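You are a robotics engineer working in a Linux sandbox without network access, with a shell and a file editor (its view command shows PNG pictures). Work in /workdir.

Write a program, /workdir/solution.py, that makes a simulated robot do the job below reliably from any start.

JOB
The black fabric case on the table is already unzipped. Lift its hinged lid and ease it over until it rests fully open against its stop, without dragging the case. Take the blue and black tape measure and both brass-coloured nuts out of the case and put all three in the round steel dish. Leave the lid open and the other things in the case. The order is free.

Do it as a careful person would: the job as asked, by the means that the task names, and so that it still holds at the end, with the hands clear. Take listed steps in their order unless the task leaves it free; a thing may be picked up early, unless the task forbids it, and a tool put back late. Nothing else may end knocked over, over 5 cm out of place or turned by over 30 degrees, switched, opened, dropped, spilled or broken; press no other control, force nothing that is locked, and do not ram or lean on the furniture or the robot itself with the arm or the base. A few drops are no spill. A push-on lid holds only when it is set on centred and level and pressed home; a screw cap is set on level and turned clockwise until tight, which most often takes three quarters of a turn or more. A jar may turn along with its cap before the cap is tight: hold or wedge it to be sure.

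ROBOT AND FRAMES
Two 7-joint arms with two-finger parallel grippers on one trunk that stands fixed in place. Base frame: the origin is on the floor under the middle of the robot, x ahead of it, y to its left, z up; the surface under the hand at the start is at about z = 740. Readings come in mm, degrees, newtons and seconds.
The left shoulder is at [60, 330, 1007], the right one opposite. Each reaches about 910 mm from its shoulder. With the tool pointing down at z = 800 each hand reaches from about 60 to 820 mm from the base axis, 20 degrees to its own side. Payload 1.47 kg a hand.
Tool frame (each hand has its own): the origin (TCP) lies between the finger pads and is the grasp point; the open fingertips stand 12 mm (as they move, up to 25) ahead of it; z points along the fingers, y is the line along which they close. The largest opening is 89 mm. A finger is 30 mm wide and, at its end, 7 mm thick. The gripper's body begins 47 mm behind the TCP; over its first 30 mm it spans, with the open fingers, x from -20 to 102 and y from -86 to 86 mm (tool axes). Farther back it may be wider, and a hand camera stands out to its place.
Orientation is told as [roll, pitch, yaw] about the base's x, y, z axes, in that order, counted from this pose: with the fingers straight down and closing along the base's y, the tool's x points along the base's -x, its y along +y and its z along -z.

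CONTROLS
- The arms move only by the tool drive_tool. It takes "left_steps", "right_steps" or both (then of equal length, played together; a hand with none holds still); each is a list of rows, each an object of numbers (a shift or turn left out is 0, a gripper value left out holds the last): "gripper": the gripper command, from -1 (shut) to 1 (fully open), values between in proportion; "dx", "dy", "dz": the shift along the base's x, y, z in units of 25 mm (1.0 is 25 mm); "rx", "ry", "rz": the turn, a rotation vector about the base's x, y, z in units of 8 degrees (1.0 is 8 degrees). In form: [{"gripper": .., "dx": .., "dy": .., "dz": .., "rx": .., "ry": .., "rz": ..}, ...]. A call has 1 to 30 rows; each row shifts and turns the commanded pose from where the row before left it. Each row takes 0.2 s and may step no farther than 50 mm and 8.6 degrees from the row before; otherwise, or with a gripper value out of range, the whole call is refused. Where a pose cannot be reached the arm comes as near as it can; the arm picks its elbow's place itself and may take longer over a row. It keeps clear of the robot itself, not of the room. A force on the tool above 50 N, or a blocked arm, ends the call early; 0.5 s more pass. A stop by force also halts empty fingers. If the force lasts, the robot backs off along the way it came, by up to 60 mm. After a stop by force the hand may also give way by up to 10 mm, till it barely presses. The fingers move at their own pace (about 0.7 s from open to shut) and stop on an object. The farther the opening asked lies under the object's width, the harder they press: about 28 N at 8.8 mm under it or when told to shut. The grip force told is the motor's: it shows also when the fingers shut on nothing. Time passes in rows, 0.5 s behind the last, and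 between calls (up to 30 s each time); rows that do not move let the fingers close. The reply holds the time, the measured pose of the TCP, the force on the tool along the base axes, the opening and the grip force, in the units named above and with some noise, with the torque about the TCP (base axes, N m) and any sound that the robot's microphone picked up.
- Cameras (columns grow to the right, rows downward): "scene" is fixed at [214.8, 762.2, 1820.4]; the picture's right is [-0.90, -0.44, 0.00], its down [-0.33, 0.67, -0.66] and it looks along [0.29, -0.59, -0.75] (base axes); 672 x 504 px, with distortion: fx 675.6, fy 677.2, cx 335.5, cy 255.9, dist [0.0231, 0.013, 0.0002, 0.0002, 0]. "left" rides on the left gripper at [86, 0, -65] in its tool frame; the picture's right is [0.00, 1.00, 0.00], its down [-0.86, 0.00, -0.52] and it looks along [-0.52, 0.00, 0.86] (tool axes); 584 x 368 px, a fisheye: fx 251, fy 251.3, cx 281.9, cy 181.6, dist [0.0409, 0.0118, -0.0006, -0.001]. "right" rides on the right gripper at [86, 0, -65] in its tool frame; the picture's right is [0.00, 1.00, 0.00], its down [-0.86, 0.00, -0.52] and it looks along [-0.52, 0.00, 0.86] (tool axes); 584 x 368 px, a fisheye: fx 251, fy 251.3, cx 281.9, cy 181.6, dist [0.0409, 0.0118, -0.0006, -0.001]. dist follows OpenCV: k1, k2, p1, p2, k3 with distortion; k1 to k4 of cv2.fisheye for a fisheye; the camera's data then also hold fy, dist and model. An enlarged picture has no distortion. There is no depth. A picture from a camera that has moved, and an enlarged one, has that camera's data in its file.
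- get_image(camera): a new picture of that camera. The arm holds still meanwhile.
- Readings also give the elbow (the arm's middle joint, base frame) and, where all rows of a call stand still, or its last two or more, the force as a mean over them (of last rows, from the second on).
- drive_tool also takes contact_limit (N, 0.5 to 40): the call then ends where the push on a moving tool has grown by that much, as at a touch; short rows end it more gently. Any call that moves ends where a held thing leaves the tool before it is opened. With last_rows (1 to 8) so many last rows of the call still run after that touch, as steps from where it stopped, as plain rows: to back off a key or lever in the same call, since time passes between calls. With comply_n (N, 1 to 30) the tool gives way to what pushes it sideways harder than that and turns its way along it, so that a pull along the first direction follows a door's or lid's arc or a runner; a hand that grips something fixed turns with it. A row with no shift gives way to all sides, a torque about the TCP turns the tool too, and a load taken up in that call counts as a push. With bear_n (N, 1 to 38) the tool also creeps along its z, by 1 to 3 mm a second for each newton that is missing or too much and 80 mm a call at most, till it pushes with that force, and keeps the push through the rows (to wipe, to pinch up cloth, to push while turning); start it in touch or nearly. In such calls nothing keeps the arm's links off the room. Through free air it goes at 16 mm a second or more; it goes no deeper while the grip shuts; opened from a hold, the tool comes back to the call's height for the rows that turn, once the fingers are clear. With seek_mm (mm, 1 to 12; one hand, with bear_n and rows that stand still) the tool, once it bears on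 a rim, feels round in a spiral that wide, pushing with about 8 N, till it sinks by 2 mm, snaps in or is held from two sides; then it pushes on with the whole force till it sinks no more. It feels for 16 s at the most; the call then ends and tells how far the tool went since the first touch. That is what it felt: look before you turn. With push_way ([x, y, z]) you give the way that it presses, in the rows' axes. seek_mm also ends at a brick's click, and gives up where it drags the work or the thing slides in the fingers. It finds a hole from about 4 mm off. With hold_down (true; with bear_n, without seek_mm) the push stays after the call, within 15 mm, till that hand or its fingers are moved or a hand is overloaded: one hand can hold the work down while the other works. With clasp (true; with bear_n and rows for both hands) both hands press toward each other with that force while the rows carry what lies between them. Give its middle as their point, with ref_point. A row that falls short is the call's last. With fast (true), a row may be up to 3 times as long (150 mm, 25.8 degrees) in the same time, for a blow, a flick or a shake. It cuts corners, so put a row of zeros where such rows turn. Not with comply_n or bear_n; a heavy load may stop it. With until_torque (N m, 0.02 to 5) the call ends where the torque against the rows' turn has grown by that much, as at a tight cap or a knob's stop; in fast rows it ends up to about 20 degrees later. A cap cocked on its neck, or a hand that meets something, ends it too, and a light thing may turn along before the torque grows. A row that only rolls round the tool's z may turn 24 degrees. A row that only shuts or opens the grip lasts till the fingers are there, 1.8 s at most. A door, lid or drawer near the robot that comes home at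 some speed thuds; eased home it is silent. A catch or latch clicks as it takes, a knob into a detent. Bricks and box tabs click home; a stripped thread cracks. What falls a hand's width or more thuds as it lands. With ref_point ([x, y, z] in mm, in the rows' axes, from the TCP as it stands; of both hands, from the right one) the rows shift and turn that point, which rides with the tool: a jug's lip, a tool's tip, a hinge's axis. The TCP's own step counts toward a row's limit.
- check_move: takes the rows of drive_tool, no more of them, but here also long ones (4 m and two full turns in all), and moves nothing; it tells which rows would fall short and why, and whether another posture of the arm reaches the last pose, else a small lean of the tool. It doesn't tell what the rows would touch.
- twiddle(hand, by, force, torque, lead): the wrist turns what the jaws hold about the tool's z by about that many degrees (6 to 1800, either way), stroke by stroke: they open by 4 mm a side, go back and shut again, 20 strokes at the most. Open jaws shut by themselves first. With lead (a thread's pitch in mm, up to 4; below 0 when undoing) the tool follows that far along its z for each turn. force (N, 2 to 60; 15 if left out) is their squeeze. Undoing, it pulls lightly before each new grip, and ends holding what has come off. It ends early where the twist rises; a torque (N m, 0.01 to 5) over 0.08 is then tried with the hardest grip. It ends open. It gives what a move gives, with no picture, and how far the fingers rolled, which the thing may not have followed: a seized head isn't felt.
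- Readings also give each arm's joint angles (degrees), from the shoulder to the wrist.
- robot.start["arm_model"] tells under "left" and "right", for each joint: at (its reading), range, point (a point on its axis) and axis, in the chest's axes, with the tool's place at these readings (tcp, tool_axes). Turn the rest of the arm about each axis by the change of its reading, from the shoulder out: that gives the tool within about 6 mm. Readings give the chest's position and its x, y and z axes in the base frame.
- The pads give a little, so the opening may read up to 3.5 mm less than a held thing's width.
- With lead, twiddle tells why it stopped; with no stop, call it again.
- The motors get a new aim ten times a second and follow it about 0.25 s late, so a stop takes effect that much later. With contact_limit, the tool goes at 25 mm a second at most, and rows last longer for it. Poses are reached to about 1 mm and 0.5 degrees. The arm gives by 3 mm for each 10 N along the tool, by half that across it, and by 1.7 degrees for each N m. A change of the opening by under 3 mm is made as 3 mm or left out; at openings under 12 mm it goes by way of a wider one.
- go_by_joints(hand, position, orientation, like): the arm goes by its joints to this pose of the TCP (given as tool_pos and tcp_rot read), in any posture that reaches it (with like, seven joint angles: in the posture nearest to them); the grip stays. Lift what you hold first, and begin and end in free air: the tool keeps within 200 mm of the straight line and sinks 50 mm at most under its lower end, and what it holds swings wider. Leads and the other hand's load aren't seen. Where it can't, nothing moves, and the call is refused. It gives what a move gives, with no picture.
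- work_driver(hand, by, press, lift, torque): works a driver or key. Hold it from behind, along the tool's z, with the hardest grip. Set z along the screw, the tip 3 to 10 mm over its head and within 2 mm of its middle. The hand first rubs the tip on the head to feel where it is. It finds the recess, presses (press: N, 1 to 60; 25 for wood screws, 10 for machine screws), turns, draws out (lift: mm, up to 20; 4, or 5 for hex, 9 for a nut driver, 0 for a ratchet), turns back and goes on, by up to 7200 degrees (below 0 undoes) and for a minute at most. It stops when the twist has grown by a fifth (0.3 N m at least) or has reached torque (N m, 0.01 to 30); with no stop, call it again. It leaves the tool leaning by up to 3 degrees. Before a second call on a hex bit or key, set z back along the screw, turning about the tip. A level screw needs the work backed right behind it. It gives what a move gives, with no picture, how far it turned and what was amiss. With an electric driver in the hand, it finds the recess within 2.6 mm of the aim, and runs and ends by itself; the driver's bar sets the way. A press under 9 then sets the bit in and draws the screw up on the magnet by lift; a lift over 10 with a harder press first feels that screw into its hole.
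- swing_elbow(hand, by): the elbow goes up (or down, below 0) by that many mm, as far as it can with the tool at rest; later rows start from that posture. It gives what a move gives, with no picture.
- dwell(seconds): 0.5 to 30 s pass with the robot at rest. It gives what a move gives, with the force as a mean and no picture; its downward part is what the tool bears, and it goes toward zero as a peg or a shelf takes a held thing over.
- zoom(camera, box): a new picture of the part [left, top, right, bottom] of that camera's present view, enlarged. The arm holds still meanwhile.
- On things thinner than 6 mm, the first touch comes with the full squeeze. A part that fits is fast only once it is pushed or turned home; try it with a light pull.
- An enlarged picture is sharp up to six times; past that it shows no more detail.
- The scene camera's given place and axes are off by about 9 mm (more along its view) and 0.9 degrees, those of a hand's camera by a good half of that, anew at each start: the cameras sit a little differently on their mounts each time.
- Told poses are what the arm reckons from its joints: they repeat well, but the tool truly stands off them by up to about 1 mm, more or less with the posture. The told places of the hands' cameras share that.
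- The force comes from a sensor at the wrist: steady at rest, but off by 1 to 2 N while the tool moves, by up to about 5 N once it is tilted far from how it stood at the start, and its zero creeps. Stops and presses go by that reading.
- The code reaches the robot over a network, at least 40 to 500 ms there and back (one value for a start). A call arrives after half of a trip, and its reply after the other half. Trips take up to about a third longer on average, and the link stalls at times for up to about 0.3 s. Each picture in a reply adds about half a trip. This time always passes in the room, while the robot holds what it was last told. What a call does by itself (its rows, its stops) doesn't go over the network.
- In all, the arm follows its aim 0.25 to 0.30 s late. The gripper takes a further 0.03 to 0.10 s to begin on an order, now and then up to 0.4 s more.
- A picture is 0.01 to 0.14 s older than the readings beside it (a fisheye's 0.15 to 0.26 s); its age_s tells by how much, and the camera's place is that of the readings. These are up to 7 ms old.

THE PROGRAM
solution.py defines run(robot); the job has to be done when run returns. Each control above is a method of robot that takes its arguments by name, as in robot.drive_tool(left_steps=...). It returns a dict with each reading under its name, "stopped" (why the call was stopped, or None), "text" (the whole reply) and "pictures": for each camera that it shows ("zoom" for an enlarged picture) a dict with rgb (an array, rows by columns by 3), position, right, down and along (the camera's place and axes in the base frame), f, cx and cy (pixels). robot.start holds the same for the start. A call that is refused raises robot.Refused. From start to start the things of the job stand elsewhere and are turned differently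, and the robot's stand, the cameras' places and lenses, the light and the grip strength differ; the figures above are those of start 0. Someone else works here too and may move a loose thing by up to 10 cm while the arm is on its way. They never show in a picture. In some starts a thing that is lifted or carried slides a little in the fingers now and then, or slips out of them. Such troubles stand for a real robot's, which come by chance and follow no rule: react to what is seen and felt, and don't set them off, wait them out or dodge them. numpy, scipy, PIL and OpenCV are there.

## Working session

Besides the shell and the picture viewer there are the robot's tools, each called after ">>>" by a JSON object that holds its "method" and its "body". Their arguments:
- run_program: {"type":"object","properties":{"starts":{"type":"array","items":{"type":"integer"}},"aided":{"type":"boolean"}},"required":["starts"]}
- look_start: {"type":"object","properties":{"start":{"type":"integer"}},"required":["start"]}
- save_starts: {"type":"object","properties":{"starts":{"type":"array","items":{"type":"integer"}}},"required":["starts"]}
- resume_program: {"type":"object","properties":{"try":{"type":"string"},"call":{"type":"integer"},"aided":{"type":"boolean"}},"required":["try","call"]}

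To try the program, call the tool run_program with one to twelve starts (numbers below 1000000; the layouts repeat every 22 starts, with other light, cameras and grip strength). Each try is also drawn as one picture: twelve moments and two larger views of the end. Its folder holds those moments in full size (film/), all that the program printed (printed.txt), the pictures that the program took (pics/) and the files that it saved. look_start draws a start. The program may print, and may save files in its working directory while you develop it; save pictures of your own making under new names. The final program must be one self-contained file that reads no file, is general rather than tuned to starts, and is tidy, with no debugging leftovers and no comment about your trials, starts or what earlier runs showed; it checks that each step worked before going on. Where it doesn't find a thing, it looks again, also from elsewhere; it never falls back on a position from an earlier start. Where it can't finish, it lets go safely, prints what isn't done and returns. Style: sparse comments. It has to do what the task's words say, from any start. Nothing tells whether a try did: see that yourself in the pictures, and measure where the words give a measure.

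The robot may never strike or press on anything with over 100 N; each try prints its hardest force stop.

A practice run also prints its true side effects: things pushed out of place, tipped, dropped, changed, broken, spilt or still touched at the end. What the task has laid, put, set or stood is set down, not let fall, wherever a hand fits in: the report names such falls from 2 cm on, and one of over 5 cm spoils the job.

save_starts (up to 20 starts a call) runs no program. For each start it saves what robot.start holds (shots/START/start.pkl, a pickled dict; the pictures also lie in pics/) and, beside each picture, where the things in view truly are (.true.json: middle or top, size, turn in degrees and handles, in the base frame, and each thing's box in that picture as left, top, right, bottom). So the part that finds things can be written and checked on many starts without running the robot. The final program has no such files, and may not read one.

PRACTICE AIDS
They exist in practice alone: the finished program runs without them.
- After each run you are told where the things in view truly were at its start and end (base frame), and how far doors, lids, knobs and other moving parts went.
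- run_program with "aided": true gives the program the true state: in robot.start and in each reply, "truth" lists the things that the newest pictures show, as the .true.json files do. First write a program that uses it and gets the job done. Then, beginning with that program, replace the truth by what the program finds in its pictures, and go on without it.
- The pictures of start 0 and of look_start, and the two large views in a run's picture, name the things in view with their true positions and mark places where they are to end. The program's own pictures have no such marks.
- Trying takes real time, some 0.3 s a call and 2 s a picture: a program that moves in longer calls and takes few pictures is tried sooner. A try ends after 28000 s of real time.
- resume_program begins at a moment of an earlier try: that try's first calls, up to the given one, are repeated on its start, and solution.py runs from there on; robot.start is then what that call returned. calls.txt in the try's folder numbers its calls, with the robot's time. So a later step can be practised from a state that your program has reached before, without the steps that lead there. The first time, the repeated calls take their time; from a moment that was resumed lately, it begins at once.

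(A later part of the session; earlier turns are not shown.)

>>> {"method": "run_program", "body": {"starts": [208,209,210,211,212,213], "aided": true}}

```text
start 208: the program ran to its end; ended at 264 s after 123 calls; force stops 0; side effects: none; picture: runs/034_start208/film.png
truly, at the start (base frame, mm): case lid middle [726.0, 98.0, 845.0], turned to 49.6 degrees (shut 0.0, open 170.0); tape measure middle [735.0, 139.0, 776.0], turned 10.0 degrees; parts dish middle [282.0, 58.0, 761.0], turned 103.0 degrees; axle nut middle [705.0, 176.0, 748.0], turned -90.0 degrees; axle nut middle [711.0, 100.0, 748.0], turned -70.0 degrees; plus key middle [566.0, 346.0, 785.0], slid to -0.0 (shut 0.0, open 2.0)
truly, at the end (base frame, mm): case lid middle [756.0, -40.0, 774.0], turned to 170.0 degrees (shut 0.0, open 170.0); tape measure middle [300.0, 81.0, 787.0], turned -59.0 degrees; parts dish middle [282.0, 58.0, 761.0], turned 104.0 degrees; axle nut middle [250.0, 68.0, 759.0], turned -50.0 degrees; axle nut middle [272.0, 33.0, 759.0], turned -157.0 degrees; plus key middle [566.0, 346.0, 785.0], slid to -0.0 (shut 0.0, open 2.0); power key middle [553.0, 344.0, 771.0], slid to -0.0 (shut 0.0, open 2.0); minus key middle [540.0, 342.0, 757.0], slid to -0.0 (shut 0.0, open 2.0); display lead middle [573.0, 439.0, 752.0]; handlebar display middle [583.0, 319.0, 767.0], turned -90.0 degrees; throttle grip middle [655.0, 431.0, 760.0], turned to -0.0 degrees (shut 0.0, open 65.0)
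truly, parts that move: case lid turns from 0 (shut) to 170 (open) degrees: 49.6 at the start, 49.6 to 170 on the way, 170 at the end; plus key slides from 0 (shut) to 2 (open) mm: -0 at the start, -0 to -0 on the way, -0 at the end; right clamp screw turns from 0 (shut) to 360 (open) degrees: -0 at the start, -0 to -0 on the way, -0 at the end; zip slider slides from 0 (shut) to 197 (open) mm: 197 at the start, 197 to 197 on the way, 197 at the end; right clamp band turns from 0 (shut) to 15 (open) degrees: 0 at the start, 0 to 0 on the way, 0 at the end; throttle grip turns from 0 (shut) to 65 (open) degrees: -0 at the start, -0 to -0 on the way, -0 at the end; left clamp screw turns from 0 (shut) to 360 (open) degrees: 0 at the start, 0 to 0 on the way, 0 at the end; power key slides from 0 (shut) to 2 (open) mm: -0 at the start, -0 to -0 on the way, -0 at the end
FAULT flat
tape
Done: the lid is open and all three things are in the dish.

start 209: the program ran to its end; ended at 232 s after 134 calls; force stops 0; side effects: none; picture: runs/034_start209/film.png
truly, at the start (base frame, mm): case lid middle [726.0, 98.0, 845.0], turned to 49.6 degrees (shut 0.0, open 170.0); tape measure middle [735.0, 139.0, 776.0], turned 10.0 degrees; parts dish middle [348.0, 226.0, 761.0], turned 73.0 degrees; axle nut middle [705.0, 176.0, 748.0], turned -90.0 degrees; axle nut middle [711.0, 100.0, 748.0], turned -70.0 degrees; plus key middle [566.0, 346.0, 785.0], slid to -0.0 (shut 0.0, open 2.0); power key middle [553.0, 344.0, 771.0], slid to -0.0 (shut 0.0, open 2.0); handlebar display middle [583.0, 319.0, 767.0], turned -90.0 degrees
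truly, at the end (base frame, mm): case lid middle [756.0, -40.0, 774.0], turned to 170.0 degrees (shut 0.0, open 170.0); tape measure middle [345.0, 248.0, 787.0], turned -6.0 degrees; parts dish middle [348.0, 226.0, 761.0], turned 73.0 degrees; axle nut middle [361.0, 198.0, 759.0], turned -124.0 degrees; axle nut middle [319.0, 197.0, 759.0], turned 41.0 degrees; plus key middle [566.0, 346.0, 785.0], slid to -0.0 (shut 0.0, open 2.0); power key middle [553.0, 344.0, 771.0], slid to -0.0 (shut 0.0, open 2.0); minus key middle [540.0, 342.0, 757.0], slid to -0.0 (shut 0.0, open 2.0); display lead middle [573.0, 439.0, 752.0]; handlebar display middle [583.0, 319.0, 767.0], turned -90.0 degrees; throttle grip middle [655.0, 431.0, 760.0], turned to -0.0 degrees (shut 0.0, open 65.0)
truly, parts that move: case lid turns from 0 (shut) to 170 (open) degrees: 49.6 at the start, 49.6 to 170 on the way, 170 at the end; plus key slides from 0 (shut) to 2 (open) mm: -0 at the start, -0 to -0 on the way, -0 at the end; power key slides from 0 (shut) to 2 (open) mm: -0 at the start, -0 to -0 on the way, -0 at the end; minus key slides from 0 (shut) to 2 (open) mm: -0 at the start, -0 to -0 on the way, -0 at the end; right clamp screw turns from 0 (shut) to 360 (open) degrees: -0 at the start, -0 to -0 on the way, -0 at the end; zip slider slides from 0 (shut) to 197 (open) mm: 197 at the start, 197 to 197 on the way, 197 at the end; throttle grip turns from 0 (shut) to 65 (open) degrees: -0 at the start, -0 to -0 on the way, -0 at the end; right clamp band turns from 0 (shut) to 15 (open) degrees: 0 at the start, 0 to 0 on the way, 0 at the end
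FAULT flat
tape
the nut is not where it was
Done: the lid is open and all three things are in the dish.

start 210: the program ran to its end; ended at 232 s after 133 calls; force stops 0; side effects: none; picture: runs/034_start210/film.png
truly, at the start (base frame, mm): case lid middle [776.0, 99.0, 845.0], turned to 49.6 degrees (shut 0.0, open 170.0); tape measure middle [785.0, 140.0, 776.0], turned 10.0 degrees; parts dish middle [366.0, 28.0, 761.0], turned -18.0 degrees; axle nut middle [755.0, 176.0, 748.0], turned -90.0 degrees; axle nut middle [761.0, 101.0, 748.0], turned -70.0 degrees; handlebar display middle [633.0, 319.0, 767.0], turned -90.0 degrees; kit hex key middle [690.0, 121.0, 745.0], turned -70.0 degrees
truly, at the end (base frame, mm): case lid middle [806.0, -40.0, 774.0], turned to 170.0 degrees (shut 0.0, open 170.0); tape measure middle [365.0, 57.0, 787.0], turned 12.0 degrees; parts dish middle [366.0, 27.0, 761.0], turned -17.0 degrees; axle nut middle [391.0, 10.0, 759.0], turned -121.0 degrees; axle nut middle [348.0, 9.0, 759.0], turned -149.0 degrees; plus key middle [616.0, 346.0, 785.0], slid to -0.0 (shut 0.0, open 2.0); power key middle [603.0, 344.0, 771.0], slid to -0.0 (shut 0.0, open 2.0); minus key middle [590.0, 343.0, 757.0], slid to -0.0 (shut 0.0, open 2.0); display lead middle [623.0, 439.0, 752.0]; handlebar display middle [633.0, 319.0, 767.0], turned -90.0 degrees
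truly, parts that move: case lid turns from 0 (shut) to 170 (open) degrees: 49.6 at the start, 49.6 to 170 on the way, 170 at the end; right clamp screw turns from 0 (shut) to 360 (open) degrees: -0 at the start, -0 to -0 on the way, -0 at the end; zip slider slides from 0 (shut) to 197 (open) mm: 197 at the start, 197 to 197 on the way, 197 at the end; plus key slides from 0 (shut) to 2 (open) mm: -0 at the start, -0 to -0 on the way, -0 at the end; right clamp band turns from 0 (shut) to 15 (open) degrees: 0 at the start, 0 to 0 on the way, 0 at the end; power key slides from 0 (shut) to 2 (open) mm: -0 at the start, -0 to -0 on the way, -0 at the end; minus key slides from 0 (shut) to 2 (open) mm: -0 at the start, -0 to -0 on the way, -0 at the end; left clamp screw turns from 0 (shut) to 360 (open) degrees: 0 at the start, 0 to 0 on the way, 0 at the end
FAULT flat
tape
the nut is not where it was
Done: the lid is open and all three things are in the dish.

start 211: the program ran to its end; ended at 225 s after 121 calls; force stops 0; side effects: none; picture: runs/034_start211/film.png
truly, at the start (base frame, mm): case lid middle [776.0, 99.0, 845.0], turned to 49.6 degrees (shut 0.0, open 170.0); tape measure middle [785.0, 140.0, 776.0], turned 10.0 degrees; parts dish middle [412.0, -7.0, 761.0], turned 14.0 degrees; axle nut middle [755.0, 176.0, 748.0], turned -90.0 degrees; axle nut middle [761.0, 101.0, 748.0], turned -70.0 degrees; handlebar display middle [633.0, 319.0, 767.0], turned -90.0 degrees
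truly, at the end (base frame, mm): case lid middle [806.0, -40.0, 774.0], turned to 170.0 degrees (shut 0.0, open 170.0); tape measure middle [377.0, -13.0, 787.0], turned -82.0 degrees; parts dish middle [412.0, -8.0, 761.0], turned 15.0 degrees; axle nut middle [437.0, -21.0, 759.0], turned -89.0 degrees; axle nut middle [436.0, 24.0, 759.0], turned -160.0 degrees; plus key middle [616.0, 346.0, 785.0], slid to -0.0 (shut 0.0, open 2.0); power key middle [603.0, 344.0, 771.0], slid to -0.0 (shut 0.0, open 2.0); minus key middle [590.0, 343.0, 757.0], slid to -0.0 (shut 0.0, open 2.0); display lead middle [623.0, 439.0, 752.0]; handlebar display middle [633.0, 319.0, 767.0], turned -90.0 degrees
truly, parts that move: case lid turns from 0 (shut) to 170 (open) degrees: 49.6 at the start, 49.6 to 170 on the way, 170 at the end; plus key slides from 0 (shut) to 2 (open) mm: -0 at the start, -0 to -0 on the way, -0 at the end; power key slides from 0 (shut) to 2 (open) mm: -0 at the start, -0 to -0 on the way, -0 at the end; minus key slides from 0 (shut) to 2 (open) mm: -0 at the start, -0 to -0 on the way, -0 at the end; right clamp screw turns from 0 (shut) to 360 (open) degrees: -0 at the start, -0 to -0 on the way, -0 at the end; zip slider slides from 0 (shut) to 197 (open) mm: 197 at the start, 197 to 197 on the way, 197 at the end; right clamp band turns from 0 (shut) to 15 (open) degrees: 0 at the start, 0 to 0 on the way, 0 at the end; left clamp screw turns from 0 (shut) to 360 (open) degrees: 0 at the start, 0 to 0 on the way, 0 at the end
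FAULT flat
tape
Done: the lid is open and all three things are in the dish.

start 212: the program ran to its end; ended at 264 s after 138 calls; force stops 0; side effects: none; picture: runs/034_start212/film.png
truly, at the start (base frame, mm): case lid middle [776.0, 98.0, 845.0], turned to 49.6 degrees (shut 0.0, open 170.0); tape measure middle [785.0, 139.0, 776.0], turned 10.0 degrees; parts dish middle [397.0, 80.0, 761.0], turned 47.0 degrees; axle nut middle [755.0, 176.0, 748.0], turned -90.0 degrees; axle nut middle [761.0, 100.0, 748.0], turned -70.0 degrees
truly, at the end (base frame, mm): case lid middle [806.0, -40.0, 774.0], turned to 170.0 degrees (shut 0.0, open 170.0); tape measure middle [413.0, 57.0, 787.0], turned 53.0 degrees; parts dish middle [397.0, 80.0, 761.0], turned 47.0 degrees; axle nut middle [369.0, 79.0, 759.0], turned -64.0 degrees; axle nut middle [393.0, 116.0, 759.0], turned -96.0 degrees; plus key middle [616.0, 346.0, 785.0], slid to -0.0 (shut 0.0, open 2.0); power key middle [603.0, 344.0, 771.0], slid to -0.0 (shut 0.0, open 2.0); minus key middle [590.0, 342.0, 757.0], slid to -0.0 (shut 0.0, open 2.0); display lead middle [623.0, 439.0, 752.0]; handlebar display middle [633.0, 319.0, 767.0], turned -90.0 degrees
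truly, parts that move: case lid turns from 0 (shut) to 170 (open) degrees: 49.6 at the start, 49.6 to 170 on the way, 170 at the end; power key slides from 0 (shut) to 2 (open) mm: -0 at the start, -0 to -0 on the way, -0 at the end; minus key slides from 0 (shut) to 2 (open) mm: -0 at the start, -0 to -0 on the way, -0 at the end; plus key slides from 0 (shut) to 2 (open) mm: -0 at the start, -0 to -0 on the way, -0 at the end; right clamp screw turns from 0 (shut) to 360 (open) degrees: -0 at the start, -0 to -0 on the way, -0 at the end; zip slider slides from 0 (shut) to 197 (open) mm: 197 at the start, 197 to 197 on the way, 197 at the end; right clamp band turns from 0 (shut) to 15 (open) degrees: 0 at the start, 0 to 0 on the way, 0 at the end; left clamp screw turns from 0 (shut) to 360 (open) degrees: 0 at the start, 0 to 0 on the way, 0 at the end
FAULT flat
tape
the left hand did not get to its place
the nut is not where it was
Done: the lid is open and all three things are in the dish.

start 213: the program ran to its end; ended at 230 s after 123 calls; force stops 1, the hardest at 50 N; side effects: none; picture: runs/034_start213/film.png
truly, at the start (base frame, mm): case lid middle [726.0, 98.0, 845.0], turned to 49.6 degrees (shut 0.0, open 170.0); tape measure middle [735.0, 139.0, 776.0], turned 10.0 degrees; parts dish middle [375.0, 130.0, 761.0], turned 46.0 degrees; axle nut middle [705.0, 176.0, 748.0], turned -90.0 degrees; axle nut middle [711.0, 100.0, 748.0], turned -70.0 degrees
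truly, at the end (base frame, mm): case lid middle [756.0, -40.0, 774.0], turned to 170.0 degrees (shut 0.0, open 170.0); tape measure middle [367.0, 97.0, 787.0], turned -12.0 degrees; parts dish middle [375.0, 129.0, 761.0], turned 46.0 degrees; axle nut middle [362.0, 160.0, 759.0], turned -138.0 degrees; axle nut middle [403.0, 143.0, 759.0], turned -33.0 degrees; plus key middle [566.0, 346.0, 785.0], slid to -0.0 (shut 0.0, open 2.0); power key middle [553.0, 344.0, 771.0], slid to -0.0 (shut 0.0, open 2.0); minus key middle [540.0, 342.0, 757.0], slid to -0.0 (shut 0.0, open 2.0); display lead middle [573.0, 439.0, 752.0]; handlebar display middle [583.0, 319.0, 767.0], turned -90.0 degrees; throttle grip middle [655.0, 431.0, 760.0], turned to -0.0 degrees (shut 0.0, open 65.0)
truly, parts that move: case lid turns from 0 (shut) to 170 (open) degrees: 49.6 at the start, 49.6 to 170 on the way, 170 at the end; plus key slides from 0 (shut) to 2 (open) mm: -0 at the start, -0 to -0 on the way, -0 at the end; power key slides from 0 (shut) to 2 (open) mm: -0 at the start, -0 to -0 on the way, -0 at the end; minus key slides from 0 (shut) to 2 (open) mm: -0 at the start, -0 to -0 on the way, -0 at the end; zip slider slides from 0 (shut) to 197 (open) mm: 197 at the start, 197 to 197 on the way, 197 at the end; right clamp screw turns from 0 (shut) to 360 (open) degrees: -0 at the start, -0 to -0 on the way, -0 at the end; right clamp band turns from 0 (shut) to 15 (open) degrees: 0 at the start, 0 to 0 on the way, 0 at the end; throttle grip turns from 0 (shut) to 65 (open) degrees: -0 at the start, -0 to -0 on the way, -0 at the end
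FAULT flat
tape
Done: the lid is open and all three things are in the dish.
```

```bash
cd /workdir; ls; ls runs | tail -30; grep -n "stopped\|SAY" runs/034_start21[23]/log.txt | head -80
```

```text
dev
pics
runs
shots
solution.py
start0
029_start98
029_start99
030_start1000
030_start1001
030_start1002
030_start1003
030_start1004
030_start1005
030_start1006
030_start1007
030_start1008
030_start1009
030_start1010
030_start1011
031_start1001
032_start1001
033_start200
033_start201
033_start202
033_start203
033_start204
033_start205
033_start206
033_start207
034_start208
034_start209
034_start210
034_start211
034_start212
034_start213
runs/034_start212/log.txt:59:SAY FAULT flat
runs/034_start212/log.txt:62:[] t113.0 left [385.2, 73.8, 812.9] [58.9, 8.1, -113.5] F[-0.9, -0.2, -1.1] w32.0 q[166.9, -55.4, 126.0] stopped in row 13 (left hand): TOUCH
runs/034_start212/log.txt:66:SAY tape
runs/034_start212/log.txt:76:SAY the left hand did not get to its place
runs/034_start212/log.txt:95:SAY the nut is not where it was
runs/034_start212/log.txt:110:[pick_up-get_around] t177.8 left [764.1, 99.9, 768.9] [-0.1, 11.8, 161.9] F[0.0, -0.1, 1.3] w44.4 q[57.8, 53.7, -16.5] stopped in row 11 (left hand): TOUCH
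runs/034_start212/log.txt:126:[set_down] t198.0 left [396.4, 113.3, 781.7] [-0.1, 12.0, 143.5] F[0.0, -0.1, 0.6] w19.2 q[153.2, 10.8, -16.8] stopped in row 6 (left hand): TOUCH
runs/034_start212/log.txt:152:[pick_up-get_around] t220.4 left [715.7, 116.7, 766.2] [0.2, -0.2, 117.3] F[-0.2, -0.1, 0.8] w44.4 q[59.5, 63.7, -55.0] stopped in row 10 (left hand): TOUCH
runs/034_start212/log.txt:168:[set_down] t240.3 left [371.6, 78.3, 779.5] [0.4, -0.3, 143.5] F[0.2, -0.1, 0.4] w22.0 q[143.0, 29.5, -5.9] stopped in row 6 (left hand): TOUCH
runs/034_start212/log.txt:196:SAY Done: the lid is open and all three things are in the dish.
runs/034_start213/log.txt:60:SAY FAULT flat
runs/034_start213/log.txt:63:[] t118.4 left [367.1, 134.7, 814.2] [58.0, 2.4, 174.8] F[-0.2, -0.3, 1.1] w32.0 q[151.4, 58.5, -66.9] stopped in row 13 (left hand): TOUCH
runs/034_start213/log.txt:64:[] t119.4 left [368.2, 134.9, 815.0] [57.4, 2.4, 174.9] F[0.5, -1.8, 0.9] w52.8 q[151.5, 58.0, -66.4] stops so far: 1, the hardest at 50 N stopped in row 1 (left hand): the force on the tool passed its limit at 50 N (the readings are from after the stop); the commanded pose is now the measured one
runs/034_start213/log.txt:67:SAY tape
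runs/034_start213/log.txt:88:[pick_up-get_around] t145.7 left [714.0, 99.5, 766.5] [0.1, -0.1, 160.4] F[-0.2, -0.1, 1.1] w44.5 q[56.8, 68.6, -16.3] stops so far: 1, the hardest at 50 N stopped in row 10 (left hand): TOUCH
runs/034_start213/log.txt:104:[set_down] t164.1 left [405.7, 143.6, 779.4] [0.0, 0.4, -152.5] F[-1.4, 0.4, 4.7] w19.2 q[142.5, 37.0, 24.9] stops so far: 1, the hardest at 50 N stopped in row 4 (left hand): TOUCH
runs/034_start213/log.txt:130:[pick_up-get_around] t187.1 left [707.3, 174.9, 767.7] [0.0, 0.0, 166.6] F[0.2, 0.0, 0.8] w43.6 q[70.9, 60.9, 16.5] stops so far: 1, the hardest at 50 N stopped in row 9 (left hand): TOUCH
runs/034_start213/log.txt:146:[set_down] t206.2 left [363.0, 157.9, 780.1] [-0.2, 0.1, 117.9] F[0.0, 0.0, 0.4] w21.2 q[154.0, 26.3, -25.4] stops so far: 1, the hardest at 50 N stopped in row 6 (left hand): TOUCH
runs/034_start213/log.txt:174:SAY Done: the lid is open and all three things are in the dish.
```

```bash
cd /workdir/dev; cat build.sh; cat fault5.py; cat fault4.py; cat rec.py; wc -l src/*
```

```text
#!/bin/bash
cd /workdir/dev
python3 - "$@" <<'P'
import sys
parts=[open(f'src/{n}.py').read().strip('\n') for n in ('1_shapes','2_camera','2_find','2_things','3_hand','4_plan','5_job')]
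s='\n\n\n'.join(parts)+'\n'
for extra in sys.argv[1:]: s+=open(extra).read()
open('../solution.py','w').write(s); compile(s,'solution.py','exec'); print(len(s.split('\n')),'lines')
P


_run2=run
def run(robot):
    seed=int(abs(robot.start['left_tool_pos'][0]*10+robot.start['right_tool_pos'][2]*10))
    rng=np.random.default_rng(seed); todo={'tape':1}
    set_down=Job.set_down
    def faulty(self,hand):
        if hand.load.kind=='tape' and todo['tape']>0:
            todo['tape']-=1
            for _ in range(200):
                way=hand.outward(self.dish.origin)+rng.uniform(-110,110); side=rng.choice([-1,1])
                axes0=spin((way-swing_and_heading(hand.axes)[1])*UP)@hand.axes
                front=unit(at_height(axes0[:,0],0)); axes=spin(side*58*front)@axes0
                L=hand.load_at(np.zeros(3),axes); falls=unit(at_height(L.axes[:,1],0))
                centre=self.dish.origin-falls*rng.uniform(-8,14)+front*rng.uniform(-12,12)
                place=centre-L.centre; place[2]=TABLE+Dish.FLOOR-L.bottom+10
                if hand.reaches(place,axes) and hand.reaches(place+90*UP,axes): break
            print('FAULT flat')
            hand.travel(place+55*UP,axes,place[2]+85,step=20)
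            hand.move((place,axes),step=4,contact_limit=3)
            hand.load=None; hand.grip(70); hand.shift(-50*axes[:,2]+10*UP,step=6); hand.shift(60*UP)
            raise Slip('tape')
        set_down(self,hand)
    Job.set_down=faulty
    _run2(robot)


_run2=run
def run(robot):
    seed=int(abs(robot.start['left_tool_pos'][0]*10+robot.start['right_tool_pos'][2]*10))
    rng=np.random.default_rng(seed); todo={'tape':2}
    carry=Job.carry
    def faulty(self,hand,place,axes):
        if hand.load.kind=='tape' and todo['tape']>0:
            todo['tape']-=1
            gate=plan_carry(hand,place,axes,self.dish,self.placed)[0]
            hand.move((at_height(hand.place,gate[2]),hand.axes),step=22)
            start=hand.place; goal=at_height(place,start[2])
            ok=[s for s in np.linspace(0.05,0.95,60) if self.case.outside(start+s*(goal-start))>5 and apart(start+s*(goal-start),self.dish.origin)>125]
            if ok:
                s=rng.choice(ok); print('FAULT tape',round(s,2))
                n=int(np.linalg.norm(goal-start)*s/22)+1; d=(goal-start)*s/n/25
                rows=[dict(dx=float(d[0]),dy=float(d[1])) for _ in range(n)]
                if rng.random()<.75:
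                    w=hand.axes[:,rng.choice([0,0,1])]*rng.choice([-1,1])
                    for r in rows[-3:]: r.update(rx=float(w[0]*.9),ry=float(w[1]*.9),rz=float(w[2]*.9))
                rows[-2 if n>1 else -1]['gripper']=1.0
                hand.drive(rows); hand.grip(0)
        carry(self,hand,place,axes)
    Job.carry=faulty
    _run2(robot)


import pickle, sys, traceback, time
class Rec:
    def __init__(s, robot):
        s._r=robot; s.start=robot.start; s.Refused=robot.Refused; s.last={}; s.n=0; s.known=[]; s.log=open('log.txt','w',buffering=1)
        s.last={'left':robot.start,'right':robot.start}
        pickle.dump(robot.start,open('start.pkl','wb'))
    def tag(s):
        names=[f.name for f in traceback.extract_stack() if hasattr(Job,f.name) and f.name not in('work','looks','go','fill_dish','move_to_dish','work_on','backing_off','__init__')]
        return '-'.join(names[-2:])
    def note(s,r,h):
        s.last[h]=r
        print(f"[{s.tag()}] t{r['t']} {h} {r[h+'_tool_pos']} {r[h+'_tcp_rot']} F{r[h+'_contact_force']} w{r[h+'_gripper_width']} q{[r[h+'_joint angles'][i] for i in (3,5,6)]}", *[l.replace('the force on the tool changed by as much as was asked; the commanded pose now lies on the row\'s line, as far along as the tool got','TOUCH') for l in r['text'].split('\n') if not l.startswith(('t:','left','right','chest'))],file=s.log)
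        return r
    def drive_tool(s,**k):
        h='left' if 'left_steps' in k else 'right'; r=s._r.drive_tool(**k)
        if k[h+'_steps']==[{}] and not r['stopped']: s.last[h]=r; return r
        return s.note(r,h)
    def go_by_joints(s,**k): return s.note(s._r.go_by_joints(**k),k['hand'])
    def dwell(s,**k): return s._r.dwell(**k)
    def get_image(s,camera):
        r=s._r.get_image(camera=camera); truth=r.get('truth') or []; s.n+=1; tag=s.tag()
        print('  PIC',s.n,camera,tag,file=s.log)
        for t in truth:
            if t['name'] in ('axle nut','tape measure','parts dish','zip case','kit hex key','spoke key','magnet disc'):
                key=(t['name'],*t['centre'])
                if not any(k[0]==key[0] and np.linalg.norm(np.subtract(k[1:],key[1:]))<2.5 for k in s.known):
                    s.known.append(key); print('    TRUTH',t['name'],t['centre'],t['yaw'],t['tilt'],t['foot_top_z'],file=s.log)
        state=s.last.get(camera,s.start)
        pickle.dump(dict(pic=r['pictures'][camera],cam=camera,tag=tag,truth=truth,state={k:v for k,v in state.items() if k not in('pictures','truth')}),open(f'p{s.n:02d}_{tag}.pkl','wb'))
        return r
def _brief(v):
    if isinstance(v,Thing): return f"{v.kind}{v.centre.round(1).tolist()}"+(f" n{azimuth(v.axes[:,2]):.0f} z{v.axes[2].round(2).tolist()}" if v.kind=='tape' else '')
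    if isinstance(v,Grasp): return f"Grasp({v.place.round(1).tolist()} swing{np.round(swing_and_heading(v.axes)[0]).tolist()} head{swing_and_heading(v.axes)[1]:.0f} o{v.opening} c{v.cost:.1f} r{v.rise})"
    if isinstance(v,Fit): return f"Fit({np.round(astuple(v.found),1).tolist()} s{v.support:.2f})"
    if isinstance(v,(Case,Dish)): return str(np.round(astuple(v),1).tolist())
    if isinstance(v,(list,tuple)): return '['+', '.join(map(_brief,v))+']'
    if isinstance(v,np.ndarray): return str(v.round(1).tolist()) if v.size<4 else '..'
    if isinstance(v,(float,np.floating)): return f'{v:.2f}'
    return str(v) if isinstance(v,(bool,int,str,type(None),np.bool_)) else type(v).__name__
_run=run
def run(robot):
    rec=Rec(robot); g=globals(); _print=print
    def traced(f,name,extra=None):
        def w(*a,**k):
            t=time.process_time(); r=f(*a,**k); _print('    ',name,_brief(r),_brief(extra(a[0])) if extra else '',f'{time.process_time()-t:.1f}s',file=rec.log); return r
        return w
    for n in ('search_case','track_case','search_dish','fit_dish','plan_grasp','plan_slide','plan_press','plan_set_down','plan_carry','nuts_in','sag_of'): g[n]=traced(g[n],n)
    TapeFinder.refine=traced(TapeFinder.refine,'tape'); Hand.lower=traced(Hand.lower,'lower')
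    Job.take_stock=traced(Job.take_stock,'stock',lambda j:j.placed)
    def both(*a,**k):
        _print(*a,**k)
        if not k: _print('SAY',*a,file=rec.log)
    g['print']=both
    _run(rec)
  303 src/1_shapes.py
  214 src/2_camera.py
   92 src/2_find.py
  186 src/2_things.py
  176 src/3_hand.py
  251 src/4_plan.py
  502 src/5_job.py
 1724 total
```

```bash
cd /workdir; sed -n 55,100p runs/034_start212/log.txt | cut -c1-260
```

```text
  PIC 10 left pick_up-get_around
     tape [tape[785.6, 138.0, 776.5] n-79 z[0.0, 1.0, 0.0], 0.92]  0.2s
[pick_up-lift] t100.5 left [781.9, 138.1, 788.2] [-0.2, 15.9, -171.2] F[0.7, -0.1, 0.5] w32.0 q[61.6, 45.4, 27.0]
[pick_up-lift] t101.8 left [781.7, 138.2, 803.2] [-0.2, 15.9, -171.2] F[0.0, -0.2, -2.4] w32.0 q[61.7, 46.8, 26.8]
SAY FAULT flat
[] t104.4 left [781.2, 138.9, 886.6] [-0.2, 15.8, -171.1] F[-0.1, 0.1, -2.7] w32.0 q[57.6, 56.4, 26.0]
[] t109.7 left [384.1, 73.1, 856.2] [58.5, 8.4, -113.7] F[-0.9, 0.0, -1.2] w32.0 q[169.9, -48.4, 113.6]
[] t113.0 left [385.2, 73.8, 812.9] [58.9, 8.1, -113.5] F[-0.9, -0.2, -1.1] w32.0 q[166.9, -55.4, 126.0] stopped in row 13 (left hand): TOUCH
[] t114.7 left [386.8, 73.6, 815.8] [58.5, 7.9, -113.0] F[-0.1, -0.9, 8.4] w68.4 q[166.9, -53.9, 125.2]
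[] t117.4 left [344.7, 88.8, 847.9] [58.9, 8.2, -113.1] F[-0.7, 0.0, 1.3] w69.6 q[175.1, -49.9, 116.4]
[] t118.7 left [344.4, 88.8, 908.2] [58.8, 8.1, -113.2] F[-0.6, -0.1, 1.6] w69.6 q[172.1, -53.5, 74.2]
SAY tape
[take_stock] t126.1 left [351.0, 115.6, 920.6] [0.2, 20.2, 143.5] F[0.0, 0.2, 0.7] w88.4 q[138.9, -66.9, -111.4]
  PIC 11 left take_stock
    TRUTH tape measure [413.0, 57.0, 787.0] 53.0 1 [754.0, 821.0]
     search_dish [[[396.8, 80.9], 0.95], [[364.8, 78.9], 0.25], [[404.8, 48.9], 0.25]]  0.0s
     fit_dish Fit([397.1, 80.5] s1.00)  0.0s
     tape [tape[412.5, 57.4, 787.0] n-37 z[0.0, 1.0, 0.0], 0.96]  0.3s
     stock None [tape[412.5, 57.4, 787.0] n-37 z[0.0, 1.0, 0.0]] 0.4s
[next_thing-look_at] t130.4 left [665.2, 150.8, 919.3] [-0.1, 19.9, 162.1] F[0.1, 0.0, 1.1] w88.4 q[47.6, -83.5, -154.2]
[next_thing-look_at] t131.3 left [666.0, 151.7, 919.4] [-0.2, 20.0, 162.1] F[-0.3, 0.2, 0.8] w88.4 q[47.2, -83.4, -154.5]
SAY the left hand did not get to its place
[next_thing-look_at] t134.8 left [329.3, 468.9, 1059.8] [0.1, 0.1, -152.3] F[0.3, 0.2, -0.1] w88.4 q[111.2, -90.9, -132.1]
[next_thing-look_at] t140.1 left [329.0, 469.4, 1059.8] [0.4, 0.1, -152.2] F[0.1, 0.0, 0.1] w88.4 q[130.7, 92.1, 32.7]
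[next_thing-look_at] t145.8 right [733.1, 116.4, 910.2] [0.2, 30.0, -146.3] F[0.3, 0.2, 0.1] w88.8 q[52.2, 48.6, 19.1]
  PIC 12 right next_thing-look_at
     track_case Fit([769.3, 140.2, 12.2, 169.8] s0.73)  0.1s
     nuts_in [[nut[756.0, 175.3, 748.5], True], [nut[761.8, 100.7, 748.5], True]]  0.0s
     tape [tape[964.1, 197.7, 776.7] n114 z[-1.0, 0.01, 0.02], 0.00]  0.3s
     nuts_in [[nut[756.0, 175.3, 748.5], True], [nut[761.8, 100.7, 748.5], True]]  0.0s
     plan_grasp Grasp([756.6, 175.1, 769.6] swing[-1.0, -4.0, 0.0] head-13 o44 c3.2 r0.0)  0.1s
[pick_up-approach] t153.3 right [329.0, -470.4, 1059.7] [-0.3, 0.2, 152.8] F[0.1, 0.0, -0.5] w88.8 q[129.8, 96.8, 38.3]
[pick_up-approach] t157.8 left [756.7, 174.4, 845.2] [-0.4, 3.7, 167.5] F[0.1, 0.5, 0.1] w44.4 q[51.1, 72.0, -12.3]
  PIC 13 left approach-aim
     nuts_in [[nut[761.1, 102.1, 748.5], True], [nut[755.7, 176.3, 748.5], True]]  0.0s
[pick_up-approach] t160.6 left [756.3, 175.8, 794.5] [0.1, 4.1, 167.6] F[0.1, -0.3, 0.3] w44.4 q[55.3, 66.0, -14.7]
  PIC 14 left approach-aim
    TRUTH axle nut [715.0, 118.0, 748.0] -90.0 0 [743.0, 754.0]
     nuts_in [[nut[761.7, 102.4, 748.5], True], [nut[716.6, 118.8, 748.5], False]]  0.0s
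[pick_up] t163.5 left [756.0, 175.6, 844.6] [0.1, 4.1, 167.1] F[0.1, -0.5, 0.5] w44.4 q[53.1, 71.1, -13.9]
SAY the nut is not where it was
[next_thing-look_at] t164.6 left [755.9, 176.5, 880.1] [0.0, 4.2, 167.0] F[0.1, 0.1, 0.3] w44.4 q[49.7, 75.3, -12.9]
[next_thing-look_at] t166.0 left [712.4, 154.4, 919.3] [0.0, 20.1, 165.1] F[0.1, -0.2, 1.1] w88.8 q[90.9, 45.0, -21.9]
  PIC 15 left next_thing-look_at
     track_case Fit([766.9, 141.1, 11.9, 170.7] s0.75)  0.1s
     nuts_in [[nut[760.7, 101.9, 748.5], True], [nut[715.1, 119.7, 748.5], True]]  0.0s
```

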